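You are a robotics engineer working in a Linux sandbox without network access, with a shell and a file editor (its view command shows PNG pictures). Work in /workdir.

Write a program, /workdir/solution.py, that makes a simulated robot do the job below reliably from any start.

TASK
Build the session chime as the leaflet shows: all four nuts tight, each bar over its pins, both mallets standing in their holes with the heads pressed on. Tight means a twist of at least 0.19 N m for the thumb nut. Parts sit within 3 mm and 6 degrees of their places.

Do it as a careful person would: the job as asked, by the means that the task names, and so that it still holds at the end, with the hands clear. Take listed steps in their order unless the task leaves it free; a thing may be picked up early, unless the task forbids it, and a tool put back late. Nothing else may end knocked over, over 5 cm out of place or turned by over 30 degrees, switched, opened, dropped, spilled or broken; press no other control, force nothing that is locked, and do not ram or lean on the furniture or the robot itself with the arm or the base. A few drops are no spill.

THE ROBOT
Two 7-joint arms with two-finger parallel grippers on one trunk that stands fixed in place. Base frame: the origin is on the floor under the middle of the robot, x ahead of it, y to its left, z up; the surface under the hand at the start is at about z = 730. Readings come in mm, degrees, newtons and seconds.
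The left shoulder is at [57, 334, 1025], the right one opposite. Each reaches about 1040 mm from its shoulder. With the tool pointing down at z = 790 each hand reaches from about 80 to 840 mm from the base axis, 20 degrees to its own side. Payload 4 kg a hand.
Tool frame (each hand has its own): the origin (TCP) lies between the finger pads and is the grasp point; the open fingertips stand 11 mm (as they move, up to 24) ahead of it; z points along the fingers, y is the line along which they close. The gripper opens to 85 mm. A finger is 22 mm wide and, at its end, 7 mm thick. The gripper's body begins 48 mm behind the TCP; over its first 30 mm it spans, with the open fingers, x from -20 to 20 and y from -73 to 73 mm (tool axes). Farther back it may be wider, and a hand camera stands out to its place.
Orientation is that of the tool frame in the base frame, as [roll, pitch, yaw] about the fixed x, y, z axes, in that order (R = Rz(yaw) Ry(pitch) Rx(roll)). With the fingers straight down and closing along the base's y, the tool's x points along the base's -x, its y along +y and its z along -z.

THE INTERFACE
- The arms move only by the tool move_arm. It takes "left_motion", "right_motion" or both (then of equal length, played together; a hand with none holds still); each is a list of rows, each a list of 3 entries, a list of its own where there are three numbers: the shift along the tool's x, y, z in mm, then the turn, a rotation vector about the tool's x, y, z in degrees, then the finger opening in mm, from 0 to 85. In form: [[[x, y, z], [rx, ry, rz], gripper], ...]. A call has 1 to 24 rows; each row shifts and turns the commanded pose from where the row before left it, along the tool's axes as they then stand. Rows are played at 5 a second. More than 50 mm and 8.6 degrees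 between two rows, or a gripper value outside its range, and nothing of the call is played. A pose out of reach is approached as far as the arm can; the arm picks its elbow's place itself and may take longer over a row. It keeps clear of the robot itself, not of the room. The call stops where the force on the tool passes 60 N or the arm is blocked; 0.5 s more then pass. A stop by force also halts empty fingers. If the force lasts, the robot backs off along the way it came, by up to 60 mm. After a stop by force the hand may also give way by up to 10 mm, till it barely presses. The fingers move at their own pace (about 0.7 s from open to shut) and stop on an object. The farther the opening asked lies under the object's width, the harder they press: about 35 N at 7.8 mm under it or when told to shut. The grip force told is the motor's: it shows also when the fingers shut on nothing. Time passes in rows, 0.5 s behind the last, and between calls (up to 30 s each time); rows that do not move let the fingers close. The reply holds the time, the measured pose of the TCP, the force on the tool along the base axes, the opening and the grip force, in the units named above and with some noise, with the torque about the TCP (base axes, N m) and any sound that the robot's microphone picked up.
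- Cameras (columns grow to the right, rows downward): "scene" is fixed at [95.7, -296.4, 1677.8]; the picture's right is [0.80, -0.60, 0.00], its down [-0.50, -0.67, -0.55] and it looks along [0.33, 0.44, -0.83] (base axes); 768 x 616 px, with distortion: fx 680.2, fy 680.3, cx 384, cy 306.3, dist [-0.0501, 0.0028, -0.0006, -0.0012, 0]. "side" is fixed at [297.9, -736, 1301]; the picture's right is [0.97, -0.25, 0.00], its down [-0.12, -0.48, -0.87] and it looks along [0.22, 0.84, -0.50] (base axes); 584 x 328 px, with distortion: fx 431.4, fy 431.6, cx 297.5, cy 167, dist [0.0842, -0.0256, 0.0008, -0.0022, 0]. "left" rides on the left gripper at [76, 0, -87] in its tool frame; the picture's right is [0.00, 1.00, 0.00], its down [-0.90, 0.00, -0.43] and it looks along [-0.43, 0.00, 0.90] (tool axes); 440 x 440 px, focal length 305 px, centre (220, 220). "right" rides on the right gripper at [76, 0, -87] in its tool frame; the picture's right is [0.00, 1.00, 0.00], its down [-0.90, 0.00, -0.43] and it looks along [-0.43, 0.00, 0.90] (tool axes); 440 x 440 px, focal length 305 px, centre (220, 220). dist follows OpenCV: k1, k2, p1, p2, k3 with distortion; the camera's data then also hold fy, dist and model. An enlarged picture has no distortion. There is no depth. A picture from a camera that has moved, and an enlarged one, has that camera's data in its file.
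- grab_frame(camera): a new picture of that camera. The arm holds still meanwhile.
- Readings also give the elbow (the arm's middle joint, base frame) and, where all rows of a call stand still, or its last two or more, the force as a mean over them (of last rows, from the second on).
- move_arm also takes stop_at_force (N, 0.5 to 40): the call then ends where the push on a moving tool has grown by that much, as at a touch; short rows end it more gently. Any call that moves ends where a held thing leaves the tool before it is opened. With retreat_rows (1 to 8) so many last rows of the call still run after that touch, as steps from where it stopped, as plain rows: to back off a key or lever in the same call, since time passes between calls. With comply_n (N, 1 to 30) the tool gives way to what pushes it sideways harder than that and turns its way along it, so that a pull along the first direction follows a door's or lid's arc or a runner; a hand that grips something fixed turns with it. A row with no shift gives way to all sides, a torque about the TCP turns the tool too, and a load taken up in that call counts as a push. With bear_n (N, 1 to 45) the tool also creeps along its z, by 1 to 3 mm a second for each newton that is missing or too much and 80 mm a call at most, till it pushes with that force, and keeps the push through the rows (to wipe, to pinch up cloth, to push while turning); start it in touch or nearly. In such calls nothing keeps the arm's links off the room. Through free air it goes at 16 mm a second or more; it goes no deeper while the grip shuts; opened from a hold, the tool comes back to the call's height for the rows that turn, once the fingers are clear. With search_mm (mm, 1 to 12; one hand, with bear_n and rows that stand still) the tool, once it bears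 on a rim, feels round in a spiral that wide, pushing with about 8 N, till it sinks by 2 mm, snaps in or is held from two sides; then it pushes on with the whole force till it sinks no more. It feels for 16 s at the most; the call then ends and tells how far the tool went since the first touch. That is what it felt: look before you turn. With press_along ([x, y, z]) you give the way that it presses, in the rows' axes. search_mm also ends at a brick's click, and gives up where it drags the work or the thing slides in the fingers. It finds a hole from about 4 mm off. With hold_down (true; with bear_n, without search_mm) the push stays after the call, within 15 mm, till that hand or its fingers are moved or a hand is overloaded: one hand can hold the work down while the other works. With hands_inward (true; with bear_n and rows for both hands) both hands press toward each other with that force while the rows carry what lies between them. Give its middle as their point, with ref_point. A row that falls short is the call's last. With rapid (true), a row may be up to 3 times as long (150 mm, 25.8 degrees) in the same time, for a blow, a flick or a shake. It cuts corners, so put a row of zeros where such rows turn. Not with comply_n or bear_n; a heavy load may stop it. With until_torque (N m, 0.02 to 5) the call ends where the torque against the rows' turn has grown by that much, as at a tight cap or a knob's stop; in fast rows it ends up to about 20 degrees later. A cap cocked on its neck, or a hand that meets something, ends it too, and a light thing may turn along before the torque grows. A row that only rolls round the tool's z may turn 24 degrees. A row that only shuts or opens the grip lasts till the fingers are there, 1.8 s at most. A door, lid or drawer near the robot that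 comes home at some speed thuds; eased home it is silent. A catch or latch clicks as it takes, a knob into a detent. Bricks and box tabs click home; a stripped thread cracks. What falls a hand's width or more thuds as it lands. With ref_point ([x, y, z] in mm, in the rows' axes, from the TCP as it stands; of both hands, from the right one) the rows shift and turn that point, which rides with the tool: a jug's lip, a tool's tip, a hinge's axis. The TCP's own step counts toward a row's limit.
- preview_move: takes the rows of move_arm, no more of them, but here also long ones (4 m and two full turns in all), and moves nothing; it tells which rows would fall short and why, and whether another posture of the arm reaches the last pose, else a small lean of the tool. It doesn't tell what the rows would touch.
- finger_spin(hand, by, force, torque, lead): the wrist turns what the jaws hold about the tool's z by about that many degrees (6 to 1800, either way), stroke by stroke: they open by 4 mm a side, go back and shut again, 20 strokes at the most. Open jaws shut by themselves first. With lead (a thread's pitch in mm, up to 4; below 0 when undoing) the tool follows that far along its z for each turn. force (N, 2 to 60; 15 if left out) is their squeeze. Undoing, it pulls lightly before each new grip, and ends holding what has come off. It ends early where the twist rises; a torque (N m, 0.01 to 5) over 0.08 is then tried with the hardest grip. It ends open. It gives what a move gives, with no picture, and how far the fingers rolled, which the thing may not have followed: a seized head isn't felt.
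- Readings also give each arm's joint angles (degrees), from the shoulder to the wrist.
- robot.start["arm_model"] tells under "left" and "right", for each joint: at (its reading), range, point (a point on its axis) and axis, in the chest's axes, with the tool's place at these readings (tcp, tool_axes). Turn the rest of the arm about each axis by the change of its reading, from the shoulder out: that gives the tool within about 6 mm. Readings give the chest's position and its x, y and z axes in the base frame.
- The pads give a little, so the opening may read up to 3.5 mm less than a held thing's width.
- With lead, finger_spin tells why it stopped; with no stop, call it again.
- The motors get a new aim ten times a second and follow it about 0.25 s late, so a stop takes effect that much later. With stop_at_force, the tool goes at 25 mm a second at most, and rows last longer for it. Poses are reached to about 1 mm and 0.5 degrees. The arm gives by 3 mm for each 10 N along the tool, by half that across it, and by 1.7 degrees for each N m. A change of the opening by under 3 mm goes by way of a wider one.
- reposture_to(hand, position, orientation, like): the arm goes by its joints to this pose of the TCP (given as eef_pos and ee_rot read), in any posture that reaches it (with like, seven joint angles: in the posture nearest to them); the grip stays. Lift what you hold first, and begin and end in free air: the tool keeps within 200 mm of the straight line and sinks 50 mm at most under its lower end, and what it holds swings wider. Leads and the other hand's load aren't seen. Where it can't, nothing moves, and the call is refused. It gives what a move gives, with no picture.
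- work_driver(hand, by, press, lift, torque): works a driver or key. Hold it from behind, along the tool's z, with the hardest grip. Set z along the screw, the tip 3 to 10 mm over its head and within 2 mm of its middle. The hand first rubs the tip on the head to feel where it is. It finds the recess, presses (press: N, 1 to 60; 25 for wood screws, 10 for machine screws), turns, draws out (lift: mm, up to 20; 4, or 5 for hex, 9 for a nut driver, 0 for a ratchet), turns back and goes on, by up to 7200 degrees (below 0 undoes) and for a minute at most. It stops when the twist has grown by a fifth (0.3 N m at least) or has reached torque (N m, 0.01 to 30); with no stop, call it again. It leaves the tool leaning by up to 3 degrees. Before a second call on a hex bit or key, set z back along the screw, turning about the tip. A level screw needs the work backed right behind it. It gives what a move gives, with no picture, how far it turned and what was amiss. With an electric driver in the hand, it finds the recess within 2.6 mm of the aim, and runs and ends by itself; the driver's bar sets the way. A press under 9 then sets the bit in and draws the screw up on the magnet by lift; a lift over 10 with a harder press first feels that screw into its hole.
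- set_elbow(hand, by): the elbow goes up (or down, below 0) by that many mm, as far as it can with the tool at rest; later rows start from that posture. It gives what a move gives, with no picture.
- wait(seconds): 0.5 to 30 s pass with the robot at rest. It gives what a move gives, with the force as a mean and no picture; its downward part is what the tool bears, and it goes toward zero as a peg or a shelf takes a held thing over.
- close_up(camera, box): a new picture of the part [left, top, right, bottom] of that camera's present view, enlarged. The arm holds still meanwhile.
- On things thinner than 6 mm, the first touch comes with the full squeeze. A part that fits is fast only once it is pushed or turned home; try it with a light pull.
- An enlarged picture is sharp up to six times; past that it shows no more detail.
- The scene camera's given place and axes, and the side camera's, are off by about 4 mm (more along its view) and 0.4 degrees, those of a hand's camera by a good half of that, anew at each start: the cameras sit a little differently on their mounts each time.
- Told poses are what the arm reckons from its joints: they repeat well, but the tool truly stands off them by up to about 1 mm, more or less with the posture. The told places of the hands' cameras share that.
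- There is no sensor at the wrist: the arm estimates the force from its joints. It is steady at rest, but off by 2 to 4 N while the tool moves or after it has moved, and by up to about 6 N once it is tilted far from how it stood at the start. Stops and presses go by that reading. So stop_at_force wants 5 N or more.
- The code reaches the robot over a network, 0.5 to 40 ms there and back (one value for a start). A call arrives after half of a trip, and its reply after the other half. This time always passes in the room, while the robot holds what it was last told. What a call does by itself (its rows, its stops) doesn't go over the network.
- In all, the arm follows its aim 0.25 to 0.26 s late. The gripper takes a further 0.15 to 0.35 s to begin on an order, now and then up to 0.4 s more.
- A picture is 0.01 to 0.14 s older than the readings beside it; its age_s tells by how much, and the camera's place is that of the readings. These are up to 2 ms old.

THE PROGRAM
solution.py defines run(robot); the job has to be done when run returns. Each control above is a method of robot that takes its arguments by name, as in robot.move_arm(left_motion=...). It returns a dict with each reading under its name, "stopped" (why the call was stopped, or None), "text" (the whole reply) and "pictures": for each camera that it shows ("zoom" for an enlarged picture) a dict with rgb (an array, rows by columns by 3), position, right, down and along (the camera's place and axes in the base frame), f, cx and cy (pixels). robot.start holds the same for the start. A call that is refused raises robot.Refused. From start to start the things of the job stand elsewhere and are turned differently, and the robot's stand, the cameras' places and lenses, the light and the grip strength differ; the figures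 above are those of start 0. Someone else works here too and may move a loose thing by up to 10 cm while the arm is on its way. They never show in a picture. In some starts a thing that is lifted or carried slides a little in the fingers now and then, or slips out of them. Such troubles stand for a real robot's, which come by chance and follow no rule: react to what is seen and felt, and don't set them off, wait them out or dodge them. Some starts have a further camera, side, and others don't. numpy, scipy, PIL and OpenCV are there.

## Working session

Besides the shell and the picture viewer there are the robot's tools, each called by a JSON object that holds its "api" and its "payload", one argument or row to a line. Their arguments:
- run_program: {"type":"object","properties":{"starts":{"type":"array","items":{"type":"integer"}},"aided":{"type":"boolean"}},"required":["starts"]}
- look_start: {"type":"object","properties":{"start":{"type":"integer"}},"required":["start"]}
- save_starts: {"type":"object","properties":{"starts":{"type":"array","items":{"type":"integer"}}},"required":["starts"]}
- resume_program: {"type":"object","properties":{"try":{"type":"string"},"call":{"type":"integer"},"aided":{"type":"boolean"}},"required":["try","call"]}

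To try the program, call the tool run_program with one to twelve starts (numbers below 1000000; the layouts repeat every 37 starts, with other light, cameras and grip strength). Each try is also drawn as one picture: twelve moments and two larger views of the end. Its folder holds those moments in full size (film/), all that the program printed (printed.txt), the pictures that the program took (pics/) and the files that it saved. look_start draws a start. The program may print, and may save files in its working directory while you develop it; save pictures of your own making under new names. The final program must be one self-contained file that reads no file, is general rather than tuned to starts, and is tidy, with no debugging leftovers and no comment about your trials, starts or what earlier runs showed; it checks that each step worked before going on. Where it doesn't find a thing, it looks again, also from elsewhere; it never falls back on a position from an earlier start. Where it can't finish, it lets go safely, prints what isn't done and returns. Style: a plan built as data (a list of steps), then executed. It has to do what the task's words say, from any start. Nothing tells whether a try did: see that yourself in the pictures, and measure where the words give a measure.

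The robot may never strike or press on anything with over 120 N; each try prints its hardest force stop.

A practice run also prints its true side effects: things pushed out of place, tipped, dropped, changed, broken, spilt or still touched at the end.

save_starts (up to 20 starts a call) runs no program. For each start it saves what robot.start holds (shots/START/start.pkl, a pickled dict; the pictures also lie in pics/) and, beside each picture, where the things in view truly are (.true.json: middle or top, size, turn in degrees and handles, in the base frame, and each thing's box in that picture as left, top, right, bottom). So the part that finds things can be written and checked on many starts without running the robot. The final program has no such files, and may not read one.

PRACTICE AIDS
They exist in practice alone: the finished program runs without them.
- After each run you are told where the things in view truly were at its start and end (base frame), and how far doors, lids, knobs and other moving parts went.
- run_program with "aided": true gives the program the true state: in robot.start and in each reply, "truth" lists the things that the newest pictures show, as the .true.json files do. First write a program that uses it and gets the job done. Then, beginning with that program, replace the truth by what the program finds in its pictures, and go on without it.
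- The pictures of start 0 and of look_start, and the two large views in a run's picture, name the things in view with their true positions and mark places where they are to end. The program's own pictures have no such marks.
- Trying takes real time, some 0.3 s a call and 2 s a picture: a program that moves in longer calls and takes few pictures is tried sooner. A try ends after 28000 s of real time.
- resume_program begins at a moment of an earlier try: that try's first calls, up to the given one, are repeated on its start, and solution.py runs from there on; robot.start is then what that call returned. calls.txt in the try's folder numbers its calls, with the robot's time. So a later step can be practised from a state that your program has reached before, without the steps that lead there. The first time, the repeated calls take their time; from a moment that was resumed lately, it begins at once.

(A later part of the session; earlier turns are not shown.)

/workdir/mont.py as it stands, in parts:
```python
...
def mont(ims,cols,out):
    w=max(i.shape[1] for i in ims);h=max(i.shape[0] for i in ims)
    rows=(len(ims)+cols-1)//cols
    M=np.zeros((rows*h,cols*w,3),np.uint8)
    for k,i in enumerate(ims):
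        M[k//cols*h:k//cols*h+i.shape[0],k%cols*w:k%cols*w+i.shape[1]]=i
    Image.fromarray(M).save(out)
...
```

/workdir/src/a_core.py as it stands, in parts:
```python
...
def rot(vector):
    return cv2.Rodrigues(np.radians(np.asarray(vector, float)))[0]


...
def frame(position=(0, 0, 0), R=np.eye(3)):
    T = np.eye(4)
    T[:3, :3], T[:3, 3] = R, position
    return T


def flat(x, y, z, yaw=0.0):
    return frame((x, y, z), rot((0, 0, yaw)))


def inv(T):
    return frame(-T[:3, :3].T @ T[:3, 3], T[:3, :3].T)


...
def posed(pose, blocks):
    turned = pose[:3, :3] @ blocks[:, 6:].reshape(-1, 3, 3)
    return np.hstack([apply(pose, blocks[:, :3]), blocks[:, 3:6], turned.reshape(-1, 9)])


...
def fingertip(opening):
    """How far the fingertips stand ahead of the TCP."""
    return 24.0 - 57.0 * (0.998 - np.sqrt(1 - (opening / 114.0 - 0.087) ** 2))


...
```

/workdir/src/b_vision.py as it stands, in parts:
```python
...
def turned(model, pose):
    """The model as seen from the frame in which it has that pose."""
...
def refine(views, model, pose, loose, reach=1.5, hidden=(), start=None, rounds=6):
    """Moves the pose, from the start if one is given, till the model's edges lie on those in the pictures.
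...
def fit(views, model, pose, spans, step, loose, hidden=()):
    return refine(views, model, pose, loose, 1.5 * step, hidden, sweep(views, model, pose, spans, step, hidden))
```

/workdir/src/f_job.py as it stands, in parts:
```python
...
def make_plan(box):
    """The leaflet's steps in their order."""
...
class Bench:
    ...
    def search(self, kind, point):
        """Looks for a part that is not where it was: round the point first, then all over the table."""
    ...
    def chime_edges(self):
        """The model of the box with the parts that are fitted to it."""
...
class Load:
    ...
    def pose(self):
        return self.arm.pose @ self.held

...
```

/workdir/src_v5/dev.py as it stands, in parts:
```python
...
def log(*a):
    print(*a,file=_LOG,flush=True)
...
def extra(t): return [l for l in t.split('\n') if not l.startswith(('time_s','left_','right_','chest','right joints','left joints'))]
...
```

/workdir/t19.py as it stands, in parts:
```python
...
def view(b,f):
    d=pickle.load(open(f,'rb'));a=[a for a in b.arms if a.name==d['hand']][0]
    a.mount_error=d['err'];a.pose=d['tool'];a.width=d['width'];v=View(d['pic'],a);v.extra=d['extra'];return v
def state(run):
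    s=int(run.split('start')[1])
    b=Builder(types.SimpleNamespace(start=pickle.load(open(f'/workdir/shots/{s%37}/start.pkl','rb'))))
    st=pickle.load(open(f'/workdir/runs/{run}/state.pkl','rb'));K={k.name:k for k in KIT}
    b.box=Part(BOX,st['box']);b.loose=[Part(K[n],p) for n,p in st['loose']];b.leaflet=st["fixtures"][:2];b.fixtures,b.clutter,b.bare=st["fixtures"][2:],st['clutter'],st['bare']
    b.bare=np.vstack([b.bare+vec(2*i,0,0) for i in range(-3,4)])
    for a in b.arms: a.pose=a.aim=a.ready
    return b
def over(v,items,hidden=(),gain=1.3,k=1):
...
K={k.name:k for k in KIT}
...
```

```bash
cd /workdir; cp -r src src_v6; cat ed.py; echo ----; cat t55.py; echo ----; cat t56.py; echo ----; cat t19.py; echo ----; cat src/x_drop.py; echo ----; cat src/x_fast.py; echo; cat dr.py; du -sh runs; df -h . | tail -1
```

```text
def sub(p,a,b):
    p='/workdir/src/'+p;s=open(p).read();assert s.count(a)==1,(p,a,s.count(a));open(p,'w').write(s.replace(a,b))
def cut(p,a,b,new):
    p='/workdir/src/'+p;s=open(p).read();i=s.index(a);k=s.index(b,i);open(p,'w').write(s[:i]+new+s[k:])
----
from t41 import *
import t18,re
def overview(run,n0,k=3):
    b=state(run)
    for f in sorted(glob.glob(f"/workdir/runs/{run}/v*_survey.pkl"))[:8][::-1]: v=view(b,f);v.arm.table_tone=table_tone(v)
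    fs=[f for f in sorted(glob.glob(f'/workdir/runs/{run}/v*_round.pkl')) if n0<int(f[-14:-10])][:k]
    return b,[view(b,f) for f in fs]
if __name__=='__main__':
  for run in sorted(f.split('/')[-1] for f in glob.glob('/workdir/runs/'+sys.argv[1]+'')):
    n=0
    for l in open(f'/workdir/runs/{run}/log.txt'):
        m=re.match(r'\s+#(\d+) ',l)
        if m: n=int(m.group(1))
        if l.startswith('DROP stick'):
            pt=vec(*eval(l[11:l.index(']')+1]));b,vs=overview(run,n);st=[p for p in b.loose if p.kind is STICK]
            g=[np.array(eval(x[x.index('(['):x.index('])')+2])[0]) for x in open(f'/workdir/runs/{run}/log.txt') if x.startswith('GRIP mallet stick')][0]
            b.loose.remove(min(st,key=lambda p:np.linalg.norm(p.pose[:3,3]-g)));L=[];t18.log=lambda *a:L.append(a);t=time.time();pt[2]=TABLE
            b.suspects(vs,(pt[0]-260,pt[0]+260,pt[1]-260,pt[1]+260),STICK,pt)
            print(run,[(a[0][8:],a[1].astype(int).tolist(),a[2][5:]) for a in L[:4]],'%.0fs'%(time.time()-t),flush=True)
----
from t55 import *
b,vs=overview('025_start2',383)
mont([over(v,[],gain=1.3) for v in vs],3,'/workdir/v/a.png')
----
from t18 import *
from dv import over as _o
def view(b,f):
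    d=pickle.load(open(f,'rb'));a=[a for a in b.arms if a.name==d['hand']][0]
    a.mount_error=d['err'];a.pose=d['tool'];a.width=d['width'];v=View(d['pic'],a);v.extra=d['extra'];return v
def state(run):
    s=int(run.split('start')[1])
    b=Builder(types.SimpleNamespace(start=pickle.load(open(f'/workdir/shots/{s%37}/start.pkl','rb'))))
    st=pickle.load(open(f'/workdir/runs/{run}/state.pkl','rb'));K={k.name:k for k in KIT}
    b.box=Part(BOX,st['box']);b.loose=[Part(K[n],p) for n,p in st['loose']];b.leaflet=st["fixtures"][:2];b.fixtures,b.clutter,b.bare=st["fixtures"][2:],st['clutter'],st['bare']
    b.bare=np.vstack([b.bare+vec(2*i,0,0) for i in range(-3,4)])
    for a in b.arms: a.pose=a.aim=a.ready
    return b
def over(v,items,hidden=(),gain=1.3,k=1):
    im=cv2.resize(np.clip(v.rgb*float(gain),0,255).astype('u1'),None,fx=k,fy=k,interpolation=cv2.INTER_CUBIC)
    for model,pose in items:
        r,p,n=visible_edges(v,model,pose,hidden)
        if len(r)<2: continue
        span=max(1.6,0.45*v.scale(pose[:3,3]));o,c=edge_offsets(v,r,p,n,span);ok=c*(abs(o)<.7*span)
        for q,g in zip((p+.5)*k-.5,ok):
            x,y=np.round(q).astype(int);im[y:y+2,x:x+2]=(0,255,0) if g>.5 else (255,0,0)
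    return im
K={k.name:k for k in KIT}
if __name__=='__main__':
  ims=[]
  for run,n in (('014_start1',133),('014_start4',162),('014_start17',115),('014_start17',129)):
    b=state(run)
    for st in make_plan(b.box.pose)[:2]: b.fitted[st.title]=st.kind,st.seat
    f=sorted(glob.glob(f'/workdir/runs/{run}/v*_held.pkl'),key=lambda f:abs(int(f[-13:-9])-n))[0]
    v=view(b,f);ims.append(over(v,[(b.chime_edges(),b.box.pose)],posed(v.tool@v.extra[1],NUT.solid)))
  mont(ims,4,'/workdir/v/a.png')
----

import random
def _short(self, arm):
    arm.call("finger_spin", by=120, force=20, torque=NUT_TORQUE, lead=NUT_PITCH)
Builder.tighten = _short
_seated=Builder.seated
def _s(self,title,views):
    kind,seat=self.fitted[title]
    if kind is NUT and seat[2,3]<28: self.fitted[title]=kind,shifted(seat,5.7*UP)
    return _seated(self,title,views)
Builder.seated=_s
TRIES=7
PEND=[None]
_come=Arm.come_to
def _c(self,poses):
    if PEND[0] is not None and PEND[0][0].load and len(poses)>8:
        b,fr=PEND[0]; PEND[0]=None
        k=int(fr*(len(poses)-2))+1
        if k>20: self.play(poses[:k-8]); poses=poses[k-8:]; k=8
        rows=self.rows(poses[:k+3])
        for r in rows[k-1:]: r[2]=self.width+14
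        self.send("move_arm",**{f"{self.name}_motion":rows}); self.aim=self.pose.copy(); self.grip(0)
        log("DROP",b.load.kind.name,show(inv(b.box.pose)@b.load.pose)[0])
        raise Trouble("dropped")
    _come(self,poses)
Arm.come_to=_c
def note(*a): log('NOTE',*a)
P={'rail':0.3,'nut':0.5,'stick':0.5,'head':0.6}
def run(robot):
    robot = Counted(robot)
    b = Builder(robot)
    rnd=random.Random(int(b.arms[0].position.sum()*10)+SEED)
    b.get_ready(); out=[]
    for step in make_plan(b.box.pose):
        drop=rnd.random()<P.get(step.kind.name,0.3); fr=rnd.random()
        PEND[0]=(b,fr) if drop else None
        log("STEP",step.title)
        if not b.carry_out(step):
            out.append(step.title); log("FAILED",step.title)
            b.missing = []
            try: b.put_back()
            except Trouble as e: log("NOTE",e)
            if step.kind in (RAIL,) or b.load: break
    print(out)
    b.withdraw()
    finish(b)
SEED=1
----

_full = Builder.tighten
_DONE=[0]
def _short(self, arm):
    if not _DONE[0]:
        _DONE[0]=1
        _full(self, arm)
        return
    arm.call("finger_spin", by=120, force=20, torque=NUT_TORQUE, lead=NUT_PITCH)
    arm.opening = arm.width
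Builder.tighten = _short
_seated=Builder.seated
def _s(self,title,views):
    kind,seat=self.fitted[title]
    if kind is NUT and title[-1]!='1' and seat[2,3]<28: self.fitted[title]=kind,shifted(seat,5.7*UP)
    return _seated(self,title,views)
Builder.seated=_s
TRIES=6
def run(robot):
    robot = Counted(robot)
    builder = Builder(robot)
    builder.get_ready()
    for step in make_plan(builder.box.pose):
        if not builder.carry_out(step):
            note("not done:", step.title)
            builder.missing = []
            if step.kind in (RAIL,) or builder.load: break
    builder.withdraw()
    finish(builder)

import sys,re
for run in sys.argv[1:]:
    print('==',run);n=0;cur=None;rows=[]
    for l in open(f'/workdir/runs/{run}/log.txt'):
        m=re.match(r'\s+#(\d+) ',l)
        if m: n=int(m.group(1))
        l=l.strip()
        if l.startswith('STEP'): cur=[l[5:]];rows.append(cur)
        elif cur is None: continue
        elif l.startswith('DROP'): cur.append(f'#{n} D'+str([round(x) for x in eval(l[l.index('['):])]).replace(' ',''))
        elif l.startswith('LOCATE'):
            m=re.search(r' ([\d.]+) \(.*middle \[(.*)\] tilt (\d+)',l);s=float(m.group(1))
            if s>0.45: cur.append(f'L{s:.2f}@'+','.join('%.0f'%float(x) for x in m.group(2).split())+'t'+m.group(3))
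        elif l.startswith('NOTE') and 'dropped' not in l: cur.append(f'#{n} '+' '.join(l.split(': ')[-1].split()[-3:]))
        elif l.startswith(('FAILED','PULL','SET DOWN')): cur.append(l[:4])
    for r in rows:
        if len(r)>1:
            s=' | '.join(r); print(s[:330]+(' ..FAIL' if 'FAIL' in s[330:] else ''))
8.2G	runs
/dev/vda        252G  9.7G   72G  12% /
```

```bash
cd /workdir; python3 t56.py; sed -n 1,30p t41.py; head -30 t18.py
```

```text
from t32 import *
import re
def located(run,n):
    k=0
    for l in open(f'/workdir/runs/{run}/log.txt'):
        m=re.match(r'\s+#(\d+) ',l)
        if m:k=int(m.group(1))
        if l.startswith('LOCATE') and k>=n-4:
            p,r=eval(l[l.index('(['):l.index('])')+2]);return frame(p,rot(r))
def panel(run,n,size=300):
    n=min((int(f[-8:-4]) for f in glob.glob(f'/workdir/runs/{run}/l*.pkl')),key=lambda k:abs(k-n))
    vs,kind,place,hid=loc(run,n);p=located(run,n)
    return [cv2.resize(over(v,[(kind.edges,p)],hid,gain=1.2),(size,size),interpolation=cv2.INTER_AREA) for v in (vs+vs)[:3]]
if __name__=='__main__':
    ims=[]
    for a in sys.argv[1:]:
        r,s,n=a.split(':');ims+=panel(f'{r}_start{s}',int(n))
    mont(ims,6,'/workdir/v/a.png')
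import sys,time,pickle,glob,types,os
os.chdir('/tmp'); sys.path.insert(0,'/workdir')
from mont import mont
src=''.join(open(f).read() for f in sorted(glob.glob('/workdir/src/[a-w]_*.py'))+['/workdir/src/dev.py'])
exec(compile(src,'lib','exec'),globals())
def log(*a): 
    if a[0] in os.environ.get('L','').split(','): print('  ',*a)
def fake(run):
    s=int(run.split('start')[1])
    R=types.SimpleNamespace(start=pickle.load(open(f'/workdir/shots/{s}/start.pkl','rb')))
    b=Builder(R);arms={a.name:a for a in b.arms}
    fs=sorted(glob.glob(f'/workdir/runs/{run}/v*.pkl'))
    b.views=[]
    for f in fs:
        d=pickle.load(open(f,'rb'));a=arms[d['hand']];a.mount_error=d['err']
        if 'survey' in f:
            a.pose=d['tool'];a.width=d['width'];b.views.append(View(d['pic'],a))
    for a in b.arms: a.pose=a.aim=a.ready
    return b
if __name__=='__main__':
  from t15 import TR
  for run in sys.argv[1:]:
    b=fake(run);s=int(run.split('start')[1]);t=time.time()
    pose,sh=find_box(b.views)
    if s in TR and abs(wrap(heading(pose[:,0])-TR[s][2]))>90: pose=pose@flat(0,0,0,180)
    b.box=Part(BOX,pose);b.take_stock()
    print(run,'box %.2f'%sh,len(b.loose),'min merit %.2f'%min(p.merit for p in b.loose),len(b.clutter),'%.0fs'%(time.time()-t))
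    for step in make_plan(pose):
        t=time.time()
        try:
```

View /workdir/v/a.png

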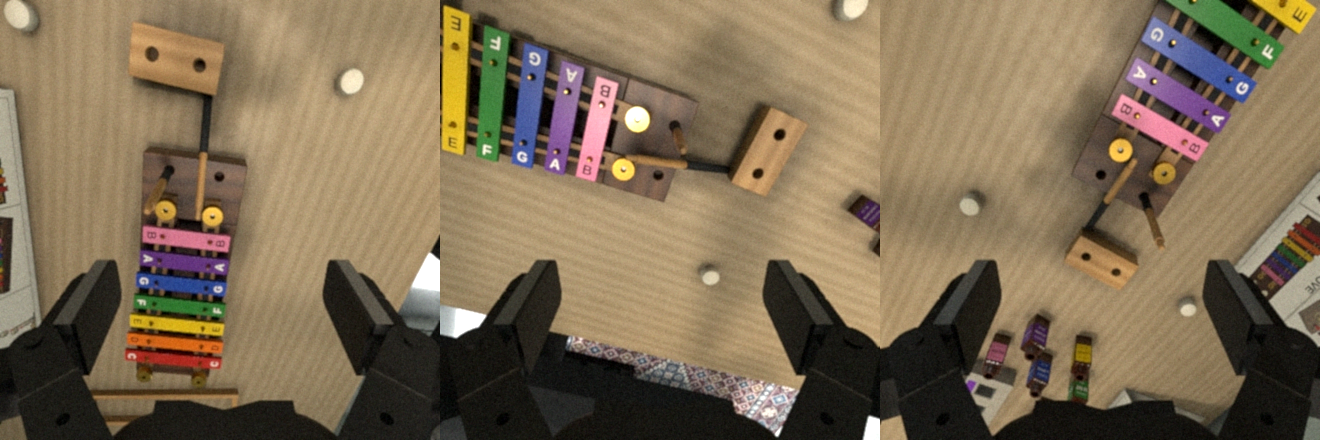

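```bash
cd /workdir; cat bc.py; python3 bc.py 025_start4 | cut -c1-420; grep -n "BOX AGAIN\|NOTE" runs/025_start4/log.txt | cut -c1-150
```

```text
import sys,re
for run in sys.argv[1:]:
    out=[]
    for l in open(f'runs/{run}/log.txt'):
        if l.startswith('GRIP'): out.append('|'+l.split()[1][:3]+':')
        if l.startswith('box check'):
            p,r=eval(l[l.index('(['):]);out.append('%.1f,%.1f,%.1f'%(p[0],p[1],r[2]))
        if l.startswith('INSERT'): out.append('I'+l.split()[2])
        if l.startswith('BOX AG'): out.append(l.strip())
    print(run,' '.join(out).replace('-0.0','0').replace('0.0','0'))
025_start4 |rai: 0,0.1,0 I0.2 |rai: -0.1,-0.5,0.1 I11.5 -0.2,0.4,0 I13.4 0.1,2.7,-0.5 I21.2 0.1,2.6,-0.5 I17.1 0.4,2.8,-0.6 I13.2 2.2,3.7,-0.4 I21.9 2.4,3.5,-0.5 I17.6 2.4,3.5,-0.5 I21.6 |rai: 2.1,3.6,-0.4 I10.4 2.1,3.8,-0.4 I0.1 |thu: 0,0.1,0 I1.8 -0.1,0.1,-0.1 I2.2 -0.1,0.4,-0.1 I2.4 0.1,0.2,-0.1 I0.3 |thu: -0.5,0.7,-0.1 I2.4 -0.5,0.5,0 I2.2 -0.7,0.5,0 I2.4 -0.6,0.6,-0.1 I2.5 -0.7,0.5,-0.1 I2.3 -0.6,0.8,-0.1 I2.5 |
163:NOTE rail 2: the part does not go onto its seat
316:NOTE thumb nut 2: the part does not go onto its seat
345:NOTE thumb nut 2: the box is not where it was
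350:BOX AGAIN 0.62 ([2.3, 3.3, -0.0], [0.0, 0.0, -0.8])
526:NOTE green bar: the fingers did not close on the part
594:NOTE green bar: the box is not where it was
600:BOX AGAIN 0.58 ([-0.2, 0.1, -0.1], [0.0, 0.0, -0.1])
818:NOTE The chime is built.
```

```bash
cd /workdir; sed -n 545,612p runs/025_start4/log.txt | cut -c1-130 | grep -v "^  #" ; ls runs/025_start4/*held* | tail -22 | tr '\n' ' '
```

```text
  way 3 z 883 margin 16
LOCATE green bar 0.95 ([864.4, 268.8, 749.6], [0.9, 0.7, 96.0]) middle [864.4 268.8 746.7] tilt 1
letters 1 0.86 [0.49 0.61]
letters 1 1.00 [0.48 0.43]
letters 1 0.87 [0.55 0.55]
GRIP green bar left ([864.4, 268.8, 749.6], [0.9, 0.7, 96.0]) cost -33 tilt 22 roll 15 skew 0 bite 3.1 off 0 shy 0.0 of 4266 left 
  way 3 z 883 margin 16
sight 0.91 ([0.0, 0.3, 0.1], [-0.0, -0.0, -0.0])
sight 0.89 ([0.3, -0.1, 0.2], [-0.0, -0.0, -0.0])
sight 0.86 ([0.1, 0.2, -0.1], [0.0, 0.0, 0.0])
held 0.79 ([0.1, -0.2, 1.3], [-4.3, -0.1, 1.8]) H [-0.9, 0.4, 19.0]
  way 3 z 844 margin 16
held 0.82 ([0.4, 0.0, -0.3], [-0.6, 0.0, 0.3]) H [-0.5, 0.4, 18.7]
box check 0.32 ([-1.9, -3.5, 0.2], [0.0, -0.0, 0.2])
INSERT left 13.5 [ 0.42 -0.33]
held 0.82 ([-0.0, -0.0, -0.0], [-0.7, 0.3, 0.2]) H [-0.5, 0.3, 18.7]
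box check 0.33 ([-2.5, -3.5, 0.0], [0.0, -0.0, 0.3])
INSERT left 13.7 [0.4  0.11]
held 0.85 ([0.0, -0.0, -0.0], [-0.7, 0.2, 0.2]) H [-0.5, 0.3, 18.6]
box check 0.34 ([-2.5, -3.4, 0.0], [0.0, -0.0, 0.4])
INSERT left 13.8 [0.11 0.11]
held 0.88 ([-0.1, 0.0, 0.2], [-0.7, 0.0, 0.2]) H [-0.6, 0.3, 18.8]
box check 0.37 ([-2.6, -3.6, 0.0], [0.0, -0.0, 0.3])
INSERT left 13.7 [0.28 0.83]
held 0.93 ([-0.1, -0.0, 0.1], [-0.7, 0.1, 0.2]) H [-0.7, 0.3, 18.9]
box check 0.29 ([-2.1, -3.3, -0.1], [0.0, -0.0, 0.2])
NOTE green bar: the box is not where it was
  way 3 z 996 margin 16
  way 3 z 996 margin 16
BOX AGAIN 0.58 ([-0.2, 0.1, -0.1], [0.0, 0.0, -0.1])
  way 3 z 996 margin 16
held 0.91 ([-0.0, -0.0, 0.1], [-0.5, -0.0, 0.2]) H [-0.7, 0.2, 18.9]
box check 0.32 ([-1.9, -3.6, 0.1], [0.0, -0.0, 0.1])
INSERT left 13.6 [ 0.87 -0.59]
held 0.89 ([-0.0, 0.0, 0.1], [-0.5, -0.1, 0.2]) H [-0.7, 0.3, 19.0]
box check 0.32 ([-2.4, -3.6, 0.2], [0.0, -0.0, 0.3])
runs/025_start4/v0430_held.pkl runs/025_start4/v0434_held.pkl runs/025_start4/v0438_held.pkl runs/025_start4/v0443_held.pkl runs/025_start4/v0448_held.pkl runs/025_start4/v0455_held.pkl runs/025_start4/v0460_held.pkl runs/025_start4/v0465_held.pkl runs/025_start4/v0488_held.pkl runs/025_start4/v0491_held.pkl runs/025_start4/v0508_held.pkl runs/025_start4/v0510_held.pkl runs/025_start4/v0527_held.pkl runs/025_start4/v0529_held.pkl runs/025_start4/v0549_held.pkl runs/025_start4/v0551_held.pkl runs/025_start4/v0570_held.pkl runs/025_start4/v0573_held.pkl runs/025_start4/v0591_held.pkl runs/025_start4/v0594_held.pkl runs/025_start4/v0613_held.pkl runs/025_start4/v0616_held.pkl 
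```

```bash
cd /workdir; sed -n 612,660p runs/025_start4/log.txt | cut -c1-130 | grep -v "^  #\|way\|sight" ; grep -n "box check" runs/025_start4/log.txt | awk '{printf "%s ",$3}'; ls runs/025_start4/*held* | head -50 | tail -22 | sed 's/.*v0//;s/_held.pkl//' | tr '\n' ' '; sed -n 555,566p runs/025_start4/log.txt | cut -c1-110
```

```text
INSERT left 13.3 [ 0.43 -0.55]
held 0.89 ([-0.1, -0.0, 0.1], [-0.5, 0.2, 0.1]) H [-0.8, 0.2, 19.0]
box check 0.35 ([-0.9, -0.3, 0.1], [0.0, -0.0, -0.2])
INSERT left 0.5 [-0.06 -0.81]
PLACED green bar 1 0.82 ([-0.2, -0.1, -0.3], [-0.1, -0.1, -0.1])
GRIP blue bar left ([737.5, 256.2, 749.9], [-0.0, -0.0, 95.9]) cost 20 tilt 0 roll 0 skew 0 bite 6.0 off 0 shy 0.0 of 1340 left 0
held 0.83 ([-0.2, 0.5, 0.2], [-0.0, -0.1, 0.0]) H [-0.6, -0.0, 17.6]
held 0.94 ([0.1, 0.1, -0.0], [0.0, -0.0, 0.0]) H [-0.6, 0.0, 17.6]
box check 0.62 ([-0.2, 0.4, 0.1], [-0.0, -0.0, -0.1])
INSERT left 0.3 [ 0.42 -0.38]
PLACED blue bar 1 0.96 ([0.4, 0.5, 0.7], [-0.0, -0.6, -0.2])
GRIP purple bar left ([654.1, 247.5, 749.9], [0.0, -0.0, 95.9]) cost 16 tilt 0 roll 0 skew 0 bite 6.0 off 0 shy 0.0 of 1710 left 0
0.88 0.75 0.78 0.78 0.77 0.76 0.79 0.74 0.79 0.74 0.77 0.58 0.54 0.55 0.61 0.38 0.42 0.38 0.37 0.33 0.36 0.27 0.39 0.79 0.60 0.70 0.72 0.64 0.32 0.33 0.34 0.37 0.29 0.32 0.32 0.35 0.62 0.65 0.63 0.60 0.77 271 294 296 317 319 342 344 364 366 384 386 428 430 434 438 443 448 455 460 465 488 491   #420 l [853.4, 279.7, 784.5] yaw 93.9 tilt 22.1 F [-0.5, -0.2, 1.0] w 30.9 el [465, 330, 1138] j [1, 74, 16,
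sight 0.89 ([0.3, -0.1, 0.2], [-0.0, -0.0, -0.0])
  #422 l [853.4, 279.7, 784.9] yaw 93.9 tilt 22.1 F [-0.7, -0.6, 1.4] w 30.9 el [465, 330, 1138] j [1, 74, 16,
  #423 l [858.4, 274.7, 765.9] yaw 93.9 tilt 22.1 F [-1.1, 1.2, 2.1] w 30.9 el [470, 329, 1119] j [1, 77, 16, 
sight 0.86 ([0.1, 0.2, -0.1], [0.0, 0.0, 0.0])
  #425 l [858.4, 274.8, 766.7] yaw 93.9 tilt 22.2 F [-0.3, 1.3, 3.1] w 22.8 el [470, 329, 1120] j [1, 77, 16, 
  #426 l [858.7, 274.7, 778.2] yaw 93.9 tilt 22.1 F [-0.8, -0.3, 0.3] w 22.4 el [469, 330, 1124] j [1, 76, 16,
  #427 l [858.8, 274.6, 796.1] yaw 93.9 tilt 22.1 F [0.0, -0.6, 1.6] w 22.4 el [467, 330, 1132] j [1, 75, 16, 
held 0.79 ([0.1, -0.2, 1.3], [-4.3, -0.1, 1.8]) H [-0.9, 0.4, 19.0]
  way 3 z 844 margin 16
  #429 l [482.6, 11.1, 829.9] yaw 80.2 tilt 20.0 F [-1.3, 1.5, 1.4] w 22.4 el [264, 191, 1366] j [36, 36, 8, 1
held 0.82 ([0.4, 0.0, -0.3], [-0.6, 0.0, 0.3]) H [-0.5, 0.4, 18.7]
```

```bash
cd /workdir; cat > t57.py <<'E'
from t19 import *
b=state('025_start4');b.box.pose=b.box.pose@flat(2.3,3.3,0,-0.8)
plan=make_plan(b.box.pose);ims=[]
for n,k in ((430,9),(465,9),(296,3)):
    b.fitted={st.title:(st.kind,st.seat) for st in plan[:k]}
    v=view(b,f'/workdir/runs/025_start4/v{n:04d}_held.pkl') if k==9 else view(b,sorted(glob.glob('/workdir/runs/025_start4/v*_held.pkl'))[22])
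    hid=posed(v.tool@v.extra[1],K[v.extra[0]].solid)
    ims.append(over(v,[(b.chime_edges(),b.box.pose)],hid,gain=1.4))
    print(refine([v],b.chime_edges(),b.box.pose,(1,1,.25,0,0,.15),1.5,hid)[1],v.extra[0])
mont(ims,3,'/workdir/v/a.png')
E
python3 t57.py
```

```text
0.571340089893967 green bar
0.585471615519033 green bar
0.5343195929612905 nut
```

View /workdir/v/a.png

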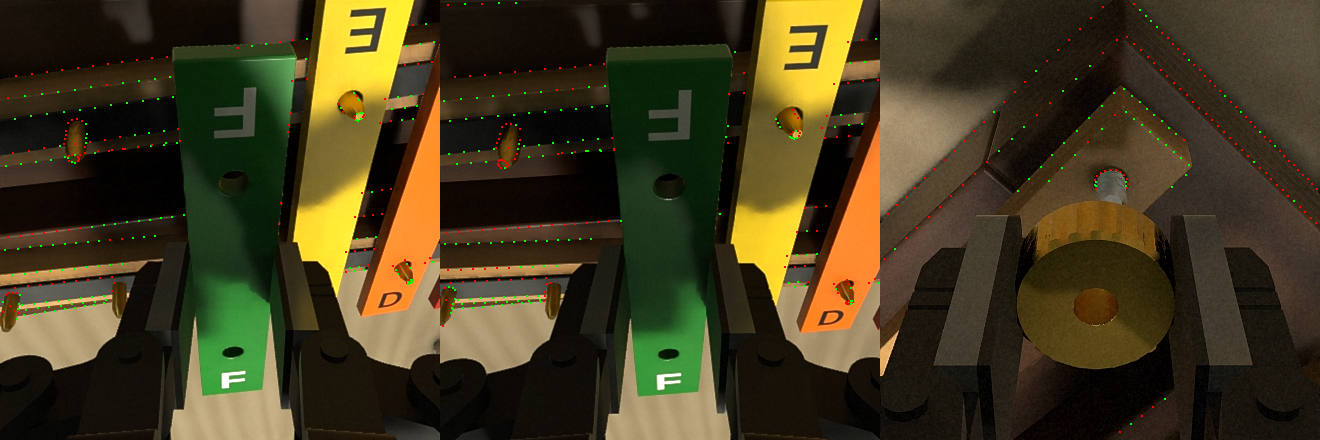

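```bash
cd /workdir; cat > t58.py <<'E'
import glob,re,collections
st=collections.defaultdict(list)
for f in sorted(glob.glob('runs/01[89]_*/log.txt')+glob.glob('runs/02[0125]_*/log.txt')):
    cur=None
    for l in open(f):
        if l.startswith('GRIP'):
            m=re.search(r'tilt (\d+) roll (\d+).*?off (-?\d+)',l); w=l.split()
            k=w[1] if w[1] in('rail','thumb') else w[2] if w[1]=='mallet' else 'bar'
            cur=[f[5:-8],int(m.group(1)),int(m.group(2)),int(m.group(3)),[]]; st[k].append(cur)
        if l.startswith('INSERT') and cur: cur[4].append(float(l.split()[2]))
for k,v in st.items():
    v=[c for c in v if c[4]]
    print(k,len(v),'first-time',sum(len(c[4])==1 for c in v),'tilted',sum(c[1]>0 for c in v))
    for c in v:
        if len(c[4])>1 or k=='rail' and c[1]>0: print('   ',*c)
E
python3 t58.py
```

```text
rail 65 first-time 53 tilted 23
    018_start10 5 0 0 [0.6]
    018_start11 5 0 0 [0.1]
    018_start3 5 0 0 [0.1]
    018_start3 13 13 0 [0.6]
    018_start6 5 5 0 [0.5]
    018_start8 5 4 0 [-0.0]
    018_start9 5 0 0 [0.4]
    021_start12 0 0 -70 [14.1, 15.0, 14.4, 14.4, 13.7, 14.5]
    021_start12 0 0 0 [9.3, 9.1, 9.3, 9.6, 9.3]
    021_start12 0 0 0 [8.9, 8.8, 8.9, 9.4, 9.1, 9.2]
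    021_start12 0 0 0 [9.0, 9.2, 9.3, 9.3, 9.1, 9.3]
    021_start12 0 0 0 [9.1, 9.4, 9.2, 9.5, 9.0, 9.0]
    021_start12 0 0 0 [9.1, 9.1, 8.9, 9.7, 9.5, 9.2]
    021_start13 9 0 0 [10.7, 13.4, -1.4]
    021_start15 5 3 0 [0.1]
    021_start3 5 0 0 [0.3]
    022_start13 9 0 0 [0.1]
    022_start16 0 0 0 [19.7, 0.1]
    022_start3 5 0 0 [0.2]
    022_start3 13 13 0 [0.1]
    022_start45 5 4 0 [0.8]
    022_start54 28 0 0 [19.4, -0.4]
    025_start1 5 2 0 [0.8]
    025_start14 9 3 0 [0.1]
    025_start15 9 6 0 [0.4]
    025_start17 9 7 0 [0.7]
    025_start2 40 0 0 [20.1, 19.9, 19.6, -0.4]
    025_start2 17 12 0 [1.2]
    025_start4 9 8 0 [11.5, 13.4, 21.2, 17.1, 13.2, 21.9, 17.6, 21.6]
    025_start4 0 0 0 [10.4, 0.1]
    025_start5 5 0 0 [0.1]
thumb 105 first-time 101 tilted 0
    018_start7 0 0 0 [2.0, -0.1]
    022_start54 0 0 0 [6.2, 8.5, 8.3, 9.6, 11.9]
    025_start4 0 0 0 [1.8, 2.2, 2.4, 0.3]
    025_start4 0 0 0 [2.4, 2.2, 2.4, 2.5, 2.3, 2.5]
bar 179 first-time 177 tilted 25
    025_start1 9 0 0 [14.7, 1.1]
    025_start4 22 15 0 [13.5, 13.7, 13.8, 13.7, 13.6, 13.3, 0.5]
stick 50 first-time 47 tilted 10
    018_start0 0 0 0 [22.9, -1.0]
    018_start3 0 0 0 [23.0, -0.9]
    018_start9 0 0 0 [23.5, -0.5]
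head 49 first-time 49 tilted 15
```

```bash
cd /workdir; grep -n "GRIP rail 2" runs/025_start4/log.txt | head -1; awk '/GRIP rail 2/{f=1} f' runs/025_start4/log.txt | head -42 | cut -c1-105 | grep -v way; ls runs/025_start4/*held* | head -8 | sed 's/.*v0//;s/_held.pkl//' | tr '\n' ' '
```

```text
89:GRIP rail 2 right ([770.0, -27.9, 742.2], [0.0, -0.0, 91.4]) cost 39 tilt 9 roll 8 skew 0 bite 6.5 off 0 shy 0.0 of 1880 left 0
GRIP rail 2 right ([770.0, -27.9, 742.2], [0.0, -0.0, 91.4]) cost 39 tilt 9 roll 8 skew 0 bite 6.5 off 0 
  #76 r [756.9, -34.0, 826.6] yaw 91.6 tilt 9.0 F [-0.1, -1.2, 1.0] w 28.9 el [428, -183, 1166] j [22, 70
sight 0.86 ([-0.6, -0.4, 0.0], [-0.0, -0.0, -0.0])
  #78 r [764.3, -31.2, 781.0] yaw 91.6 tilt 8.9 F [-0.6, -1.6, 0.4] w 28.9 el [437, -179, 1134] j [22, 75
sight 0.87 ([-0.1, 0.1, -0.0], [0.0, 0.0, -0.0])
  #80 r [764.3, -31.2, 781.2] yaw 91.6 tilt 8.9 F [-0.8, -1.4, 0.0] w 28.9 el [437, -180, 1135] j [22, 75
  #81 r [768.1, -30.7, 758.5] yaw 91.6 tilt 8.9 F [-0.5, -1.3, -1.0] w 28.9 el [441, -176, 1116] j [23, 7
sight 0.86 ([-0.0, -0.1, 0.0], [0.0, 0.0, -0.0])
  #83 r [767.5, -29.6, 759.2] yaw 91.5 tilt 8.9 F [-0.8, -1.7, -0.1] w 20.7 el [441, -176, 1116] j [23, 7
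  #84 r [768.0, -30.2, 771.1] yaw 91.6 tilt 8.9 F [-1.5, -0.9, -2.9] w 20.4 el [440, -177, 1121] j [23, 7
  #85 r [767.6, -30.4, 788.3] yaw 91.6 tilt 8.9 F [-1.7, -1.0, -0.9] w 20.4 el [438, -177, 1128] j [23, 7
held 0.77 ([-1.1, 0.1, -0.6], [4.6, 0.4, 0.0]) H [0.0, 0.3, 16.0]
  #87 r [492.4, 46.4, 821.0] yaw -4.6 tilt 13.3 F [-1.6, -1.2, -1.5] w 20.4 el [251, -41, 1264] j [57, 55
held 0.83 ([-0.1, 0.0, -0.5], [-0.1, 0.1, -0.1]) H [-0.1, 0.3, 15.5]
box check 0.75 ([-0.1, -0.5, 0.0], [0.0, -0.0, 0.1])
  #89 r [492.6, 46.9, 815.7] yaw -5.1 tilt 13.3 F [-1.0, -0.5, -1.3] w 20.4 el [253, -40, 1261] j [57, 56
  #90 r [492.6, 46.6, 815.8] yaw -4.6 tilt 13.4 F [-0.9, -0.4, -2.2] w 20.4 el [253, -40, 1261] j [57, 56
  #91 r [493.0, 47.3, 804.5] yaw -4.7 tilt 13.0 F [-1.7, 1.1, 0.6] w 20.4 el [254, -38, 1257] j [57, 56, 
INSERT left 11.5 [0.19 0.66]
  #92 r [493.5, 46.8, 821.6] yaw -4.3 tilt 12.9 F [-0.1, 2.1, -4.4] w 20.4 el [253, -43, 1264] j [57, 55,
held 0.70 ([0.2, -0.3, 0.8], [0.2, -2.5, -0.4]) H [0.3, 0.0, 16.3]
box check 0.78 ([-0.2, 0.4, 0.2], [0.0, 0.0, 0.0])
  #94 r [491.6, 45.4, 817.1] yaw -4.3 tilt 14.2 F [-0.1, 1.3, -2.5] w 20.4 el [243, -38, 1266] j [59, 55,
  #95 r [491.6, 46.9, 817.1] yaw -4.9 tilt 14.1 F [-1.4, 0.8, -1.2] w 20.4 el [243, -38, 1266] j [59, 55,
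  #96 r [492.0, 46.2, 817.4] yaw -4.5 tilt 14.0 F [-1.1, 1.9, -1.6] w 20.4 el [243, -38, 1267] j [59, 55,
  #97 r [492.2, 46.1, 817.0] yaw -5.1 tilt 14.1 F [-1.1, 2.3, -1.7] w 20.4 el [243, -38, 1266] j [59, 55,
  #98 r [491.9, 45.2, 817.2] yaw -5.0 tilt 14.1 F [0.5, 1.9, -1.5] w 20.4 el [242, -38, 1267] j [59, 54, 
  #99 r [491.9, 45.5, 817.3] yaw -5.1 tilt 14.1 F [0.2, 1.8, -1.5] w 20.4 el [243, -38, 1267] j [59, 55, 
  #100 r [491.5, 45.7, 807.3] yaw -5.3 tilt 14.1 F [-1.1, 0.8, 0.0] w 20.1 el [243, -35, 1263] j [59, 55,
INSERT left 13.4 [-0.28 -0.07]
  #101 r [491.7, 44.5, 821.7] yaw -5.8 tilt 14.1 F [-1.1, 0.3, -2.0] w 20.1 el [243, -40, 1268] j [59, 54
held 0.68 ([0.1, -0.1, -0.1], [-0.3, -0.1, 0.2]) H [0.4, -0.1, 16.2]
box check 0.78 ([0.1, 2.7, 0.1], [0.0, 0.0, -0.5])
  #103 r [492.4, 43.3, 817.1] yaw -5.7 tilt 14.2 F [-1.8, -0.1, -1.1] w 20.1 el [244, -39, 1267] j [59, 5
  #104 r [493.3, 43.4, 816.6] yaw -5.2 tilt 14.2 F [-1.2, 0.6, -1.4] w 20.1 el [244, -39, 1267] j [59, 55
  #105 r [492.5, 43.3, 816.7] yaw -5.2 tilt 14.2 F [-1.5, 0.1, -2.1] w 20.1 el [244, -39, 1267] j [59, 54
  #106 r [493.1, 42.2, 817.3] yaw -5.2 tilt 14.2 F [-1.6, 0.2, -2.1] w 20.1 el [244, -40, 1268] j [59, 54
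  #107 r [492.7, 42.9, 816.6] yaw -5.2 tilt 14.2 F [-1.4, -0.2, -1.8] w 20.1 el [244, -39, 1267] j [59, 5
  #108 r [493.3, 44.8, 814.9] yaw -5.1 tilt 14.2 F [-1.8, -0.1, -0.4] w 20.1 el [244, -38, 1266] j [59, 5
INSERT left 21.2 [0.37 1.92]
064 067 086 088 093 102 110 115 
```

```bash
cd /workdir; cat > t58.py <<'E'
import glob,re,collections
for f in sorted(glob.glob('runs/01[89]_*/log.txt')+glob.glob('runs/02[0125]_*/log.txt')):
    cur=None;tl=None;n=0
    for l in list(open(f))+['GRIP x x x tilt 0 roll 0 off 0']:
        m=re.search(r'#(\d+) .*yaw \S+ tilt (\S+)',l)
        if m: tl=m.group(2);n=int(m.group(1))
        if l.startswith('GRIP'):
            if cur and cur[3]>2 and any(x.startswith('I') for x in cur[4]): print(*cur[:4],' '.join(cur[4][:5]))
            m=re.search(r'tilt (\d+) roll (\d+).*?off (-?\d+)',l); w=l.split()
            cur=[f[5:-8],w[1],int(m.group(1)),int(m.group(2)),[]]
        if l.startswith('held') and cur: cur[4].append('#%d h%s:%s'%(n+1,l.split()[1],eval(l[l.index('(['):l.index('])')+2])[1][0]))
        if l.startswith('INSERT') and cur: cur[4].append('I%s@%s'%(l.split()[2],tl))
E
python3 t58.py
```

```text
018_start3 rail 13 13 #78 h0.86:-1.9 #80 h0.88:-0.1 I0.6@15.1
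018_start3 orange 5 5 #257 h0.95:-2.6 #259 h0.98:0.0 I1.2@7.9
018_start3 green 9 8 #300 h0.86:-2.7 #302 h0.78:0.3 I0.4@11.3
018_start6 rail 5 5 #78 h0.92:-0.8 #80 h0.93:0.1 I0.5@5.6
018_start8 rail 5 4 #83 h0.94:2.0 #85 h0.95:0.1 I-0.0@4.0
021_start15 rail 5 3 #113 h0.91:0.3 #115 h0.92:-0.1 I0.1@4.8
022_start3 rail 13 13 #78 h0.87:0.6 #80 h0.92:0.1 I0.1@12.3
022_start3 orange 5 5 #267 h0.97:-2.9 #269 h0.97:0.0 I1.5@8.0
022_start3 green 9 8 #305 h0.88:-2.7 #307 h0.80:0.3 I0.5@11.4
022_start45 rail 5 4 #83 h0.93:0.2 #85 h0.92:0.3 I0.8@4.6
022_start7 mallet 5 3 #493 h0.71:-0.3 #495 h0.65:0.1 I-0.9@4.8
025_start14 rail 9 3 #83 h0.89:-0.3 #85 h0.92:0.2 I0.1@9.6
025_start14 green 5 5 #312 h0.88:-3.7 #314 h0.92:0.1 I0.8@8.4
025_start15 rail 9 6 #78 h0.89:0.9 #80 h0.92:-0.2 I0.4@8.8
025_start17 rail 9 7 #115 h0.88:0.8 #117 h0.84:0.0 I0.7@8.4
025_start18 green 9 6 #298 h0.83:-0.1 #302 h0.97:-0.1 I0.1@9.0
025_start2 rail 17 12 #96 h0.78:-0.3 #98 h0.83:0.4 I1.2@17.3
025_start2 green 5 3 #278 h0.84:-3.4 #280 h0.90:-0.2 I2.7@7.8
025_start4 rail 9 8 #86 h0.77:4.6 #88 h0.83:-0.1 I11.5@13.0 #93 h0.70:0.2 I13.4@14.1
025_start4 orange 9 9 #364 h0.96:-2.6 #366 h0.93:0.3 I2.0@11.4
025_start4 green 22 15 #428 h0.79:-4.3 #430 h0.82:-0.6 I13.5@20.0 #434 h0.82:-0.7 I13.7@19.9
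```

```bash
cd /workdir; cat > t59.py <<'E'
from t19 import *
ims=[]
for run,n in (('025_start4',86),('025_start17',115),('025_start2',96),('022_start3',78),('025_start15',78),('025_start4',364)):
    b=state(run);v=view(b,f'/workdir/runs/{run}/v{n:04d}_held.pkl');kind=K[v.extra[0]];held=v.extra[1]
    pads=v.tool@frame((0,0,fingertip(kind.grip)-kind.band/2));att=inv(pads)@v.tool@held
    r0=math.degrees(math.asin(held[1,2]));out=[]
    for roll in range(-14,15,2):
        model=turned(kind.edges,frame(R=rot((roll,0,0)))@att)
        pose,sh=fit([v],model,pads,(3,1,3,0,2,1),1.0,(1,.5,.6,.01,.7,.6))
        h=inv(v.tool)@pose@frame(R=rot((roll,0,0)))@att
        out.append((math.degrees(math.asin(h[1,2])),sh,h))
    print(run,kind.name,'nominal %.1f w %.1f'%(r0,v.opening),' '.join('%.0f:%.2f'%o[:2] for o in out))
    if len(ims)<3:
        if run=='025_start4':
            for want in (r0*1.55,r0,0): ims.append(over(v,[(kind.edges,v.tool@min(out,key=lambda o:abs(o[0]-want))[2])],gain=1.4))
mont(ims,3,'/workdir/v/a.png')
E
python3 t59.py
```

```text
025_start4 rail nominal 8.4 w 20.4 -6:0.62 -4:0.66 -2:0.72 0:0.73 2:0.77 4:0.83 6:0.89 8:0.88 10:0.82 12:0.79 14:0.75 16:0.69 18:0.65 20:0.64 22:0.62
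025_start17 rail nominal -6.8 w 20.8 -21:0.62 -19:0.64 -17:0.66 -15:0.69 -13:0.76 -11:0.75 -9:0.78 -7:0.86 -5:0.85 -3:0.79 -1:0.71 1:0.68 3:0.65 5:0.63 7:0.60
025_start2 rail nominal -12.3 w 20.8 -26:0.49 -24:0.56 -22:0.57 -20:0.64 -18:0.69 -16:0.72 -14:0.73 -12:0.79 -10:0.83 -8:0.77 -6:0.71 -4:0.56 -2:0.32 -0:0.28 1:0.17
022_start3 rail nominal -12.7 w 20.7 -27:0.49 -25:0.57 -23:0.62 -21:0.60 -19:0.75 -17:0.78 -15:0.81 -13:0.87 -11:0.87 -9:0.84 -7:0.76 -5:0.68 -3:0.63 -1:0.57 1:0.57
025_start15 rail nominal -6.2 w 20.4 -20:0.60 -18:0.65 -16:0.66 -14:0.69 -12:0.73 -10:0.75 -8:0.79 -6:0.87 -4:0.87 -2:0.77 -0:0.72 2:0.71 4:0.64 6:0.59 8:0.60
025_start4 orange bar nominal -8.9 w 22.4 -23:0.59 -21:0.52 -19:0.72 -17:0.82 -15:0.89 -13:0.96 -11:0.96 -9:0.97 -7:0.96 -5:0.95 -3:0.88 -1:0.86 1:0.83 3:0.83 5:0.84
```

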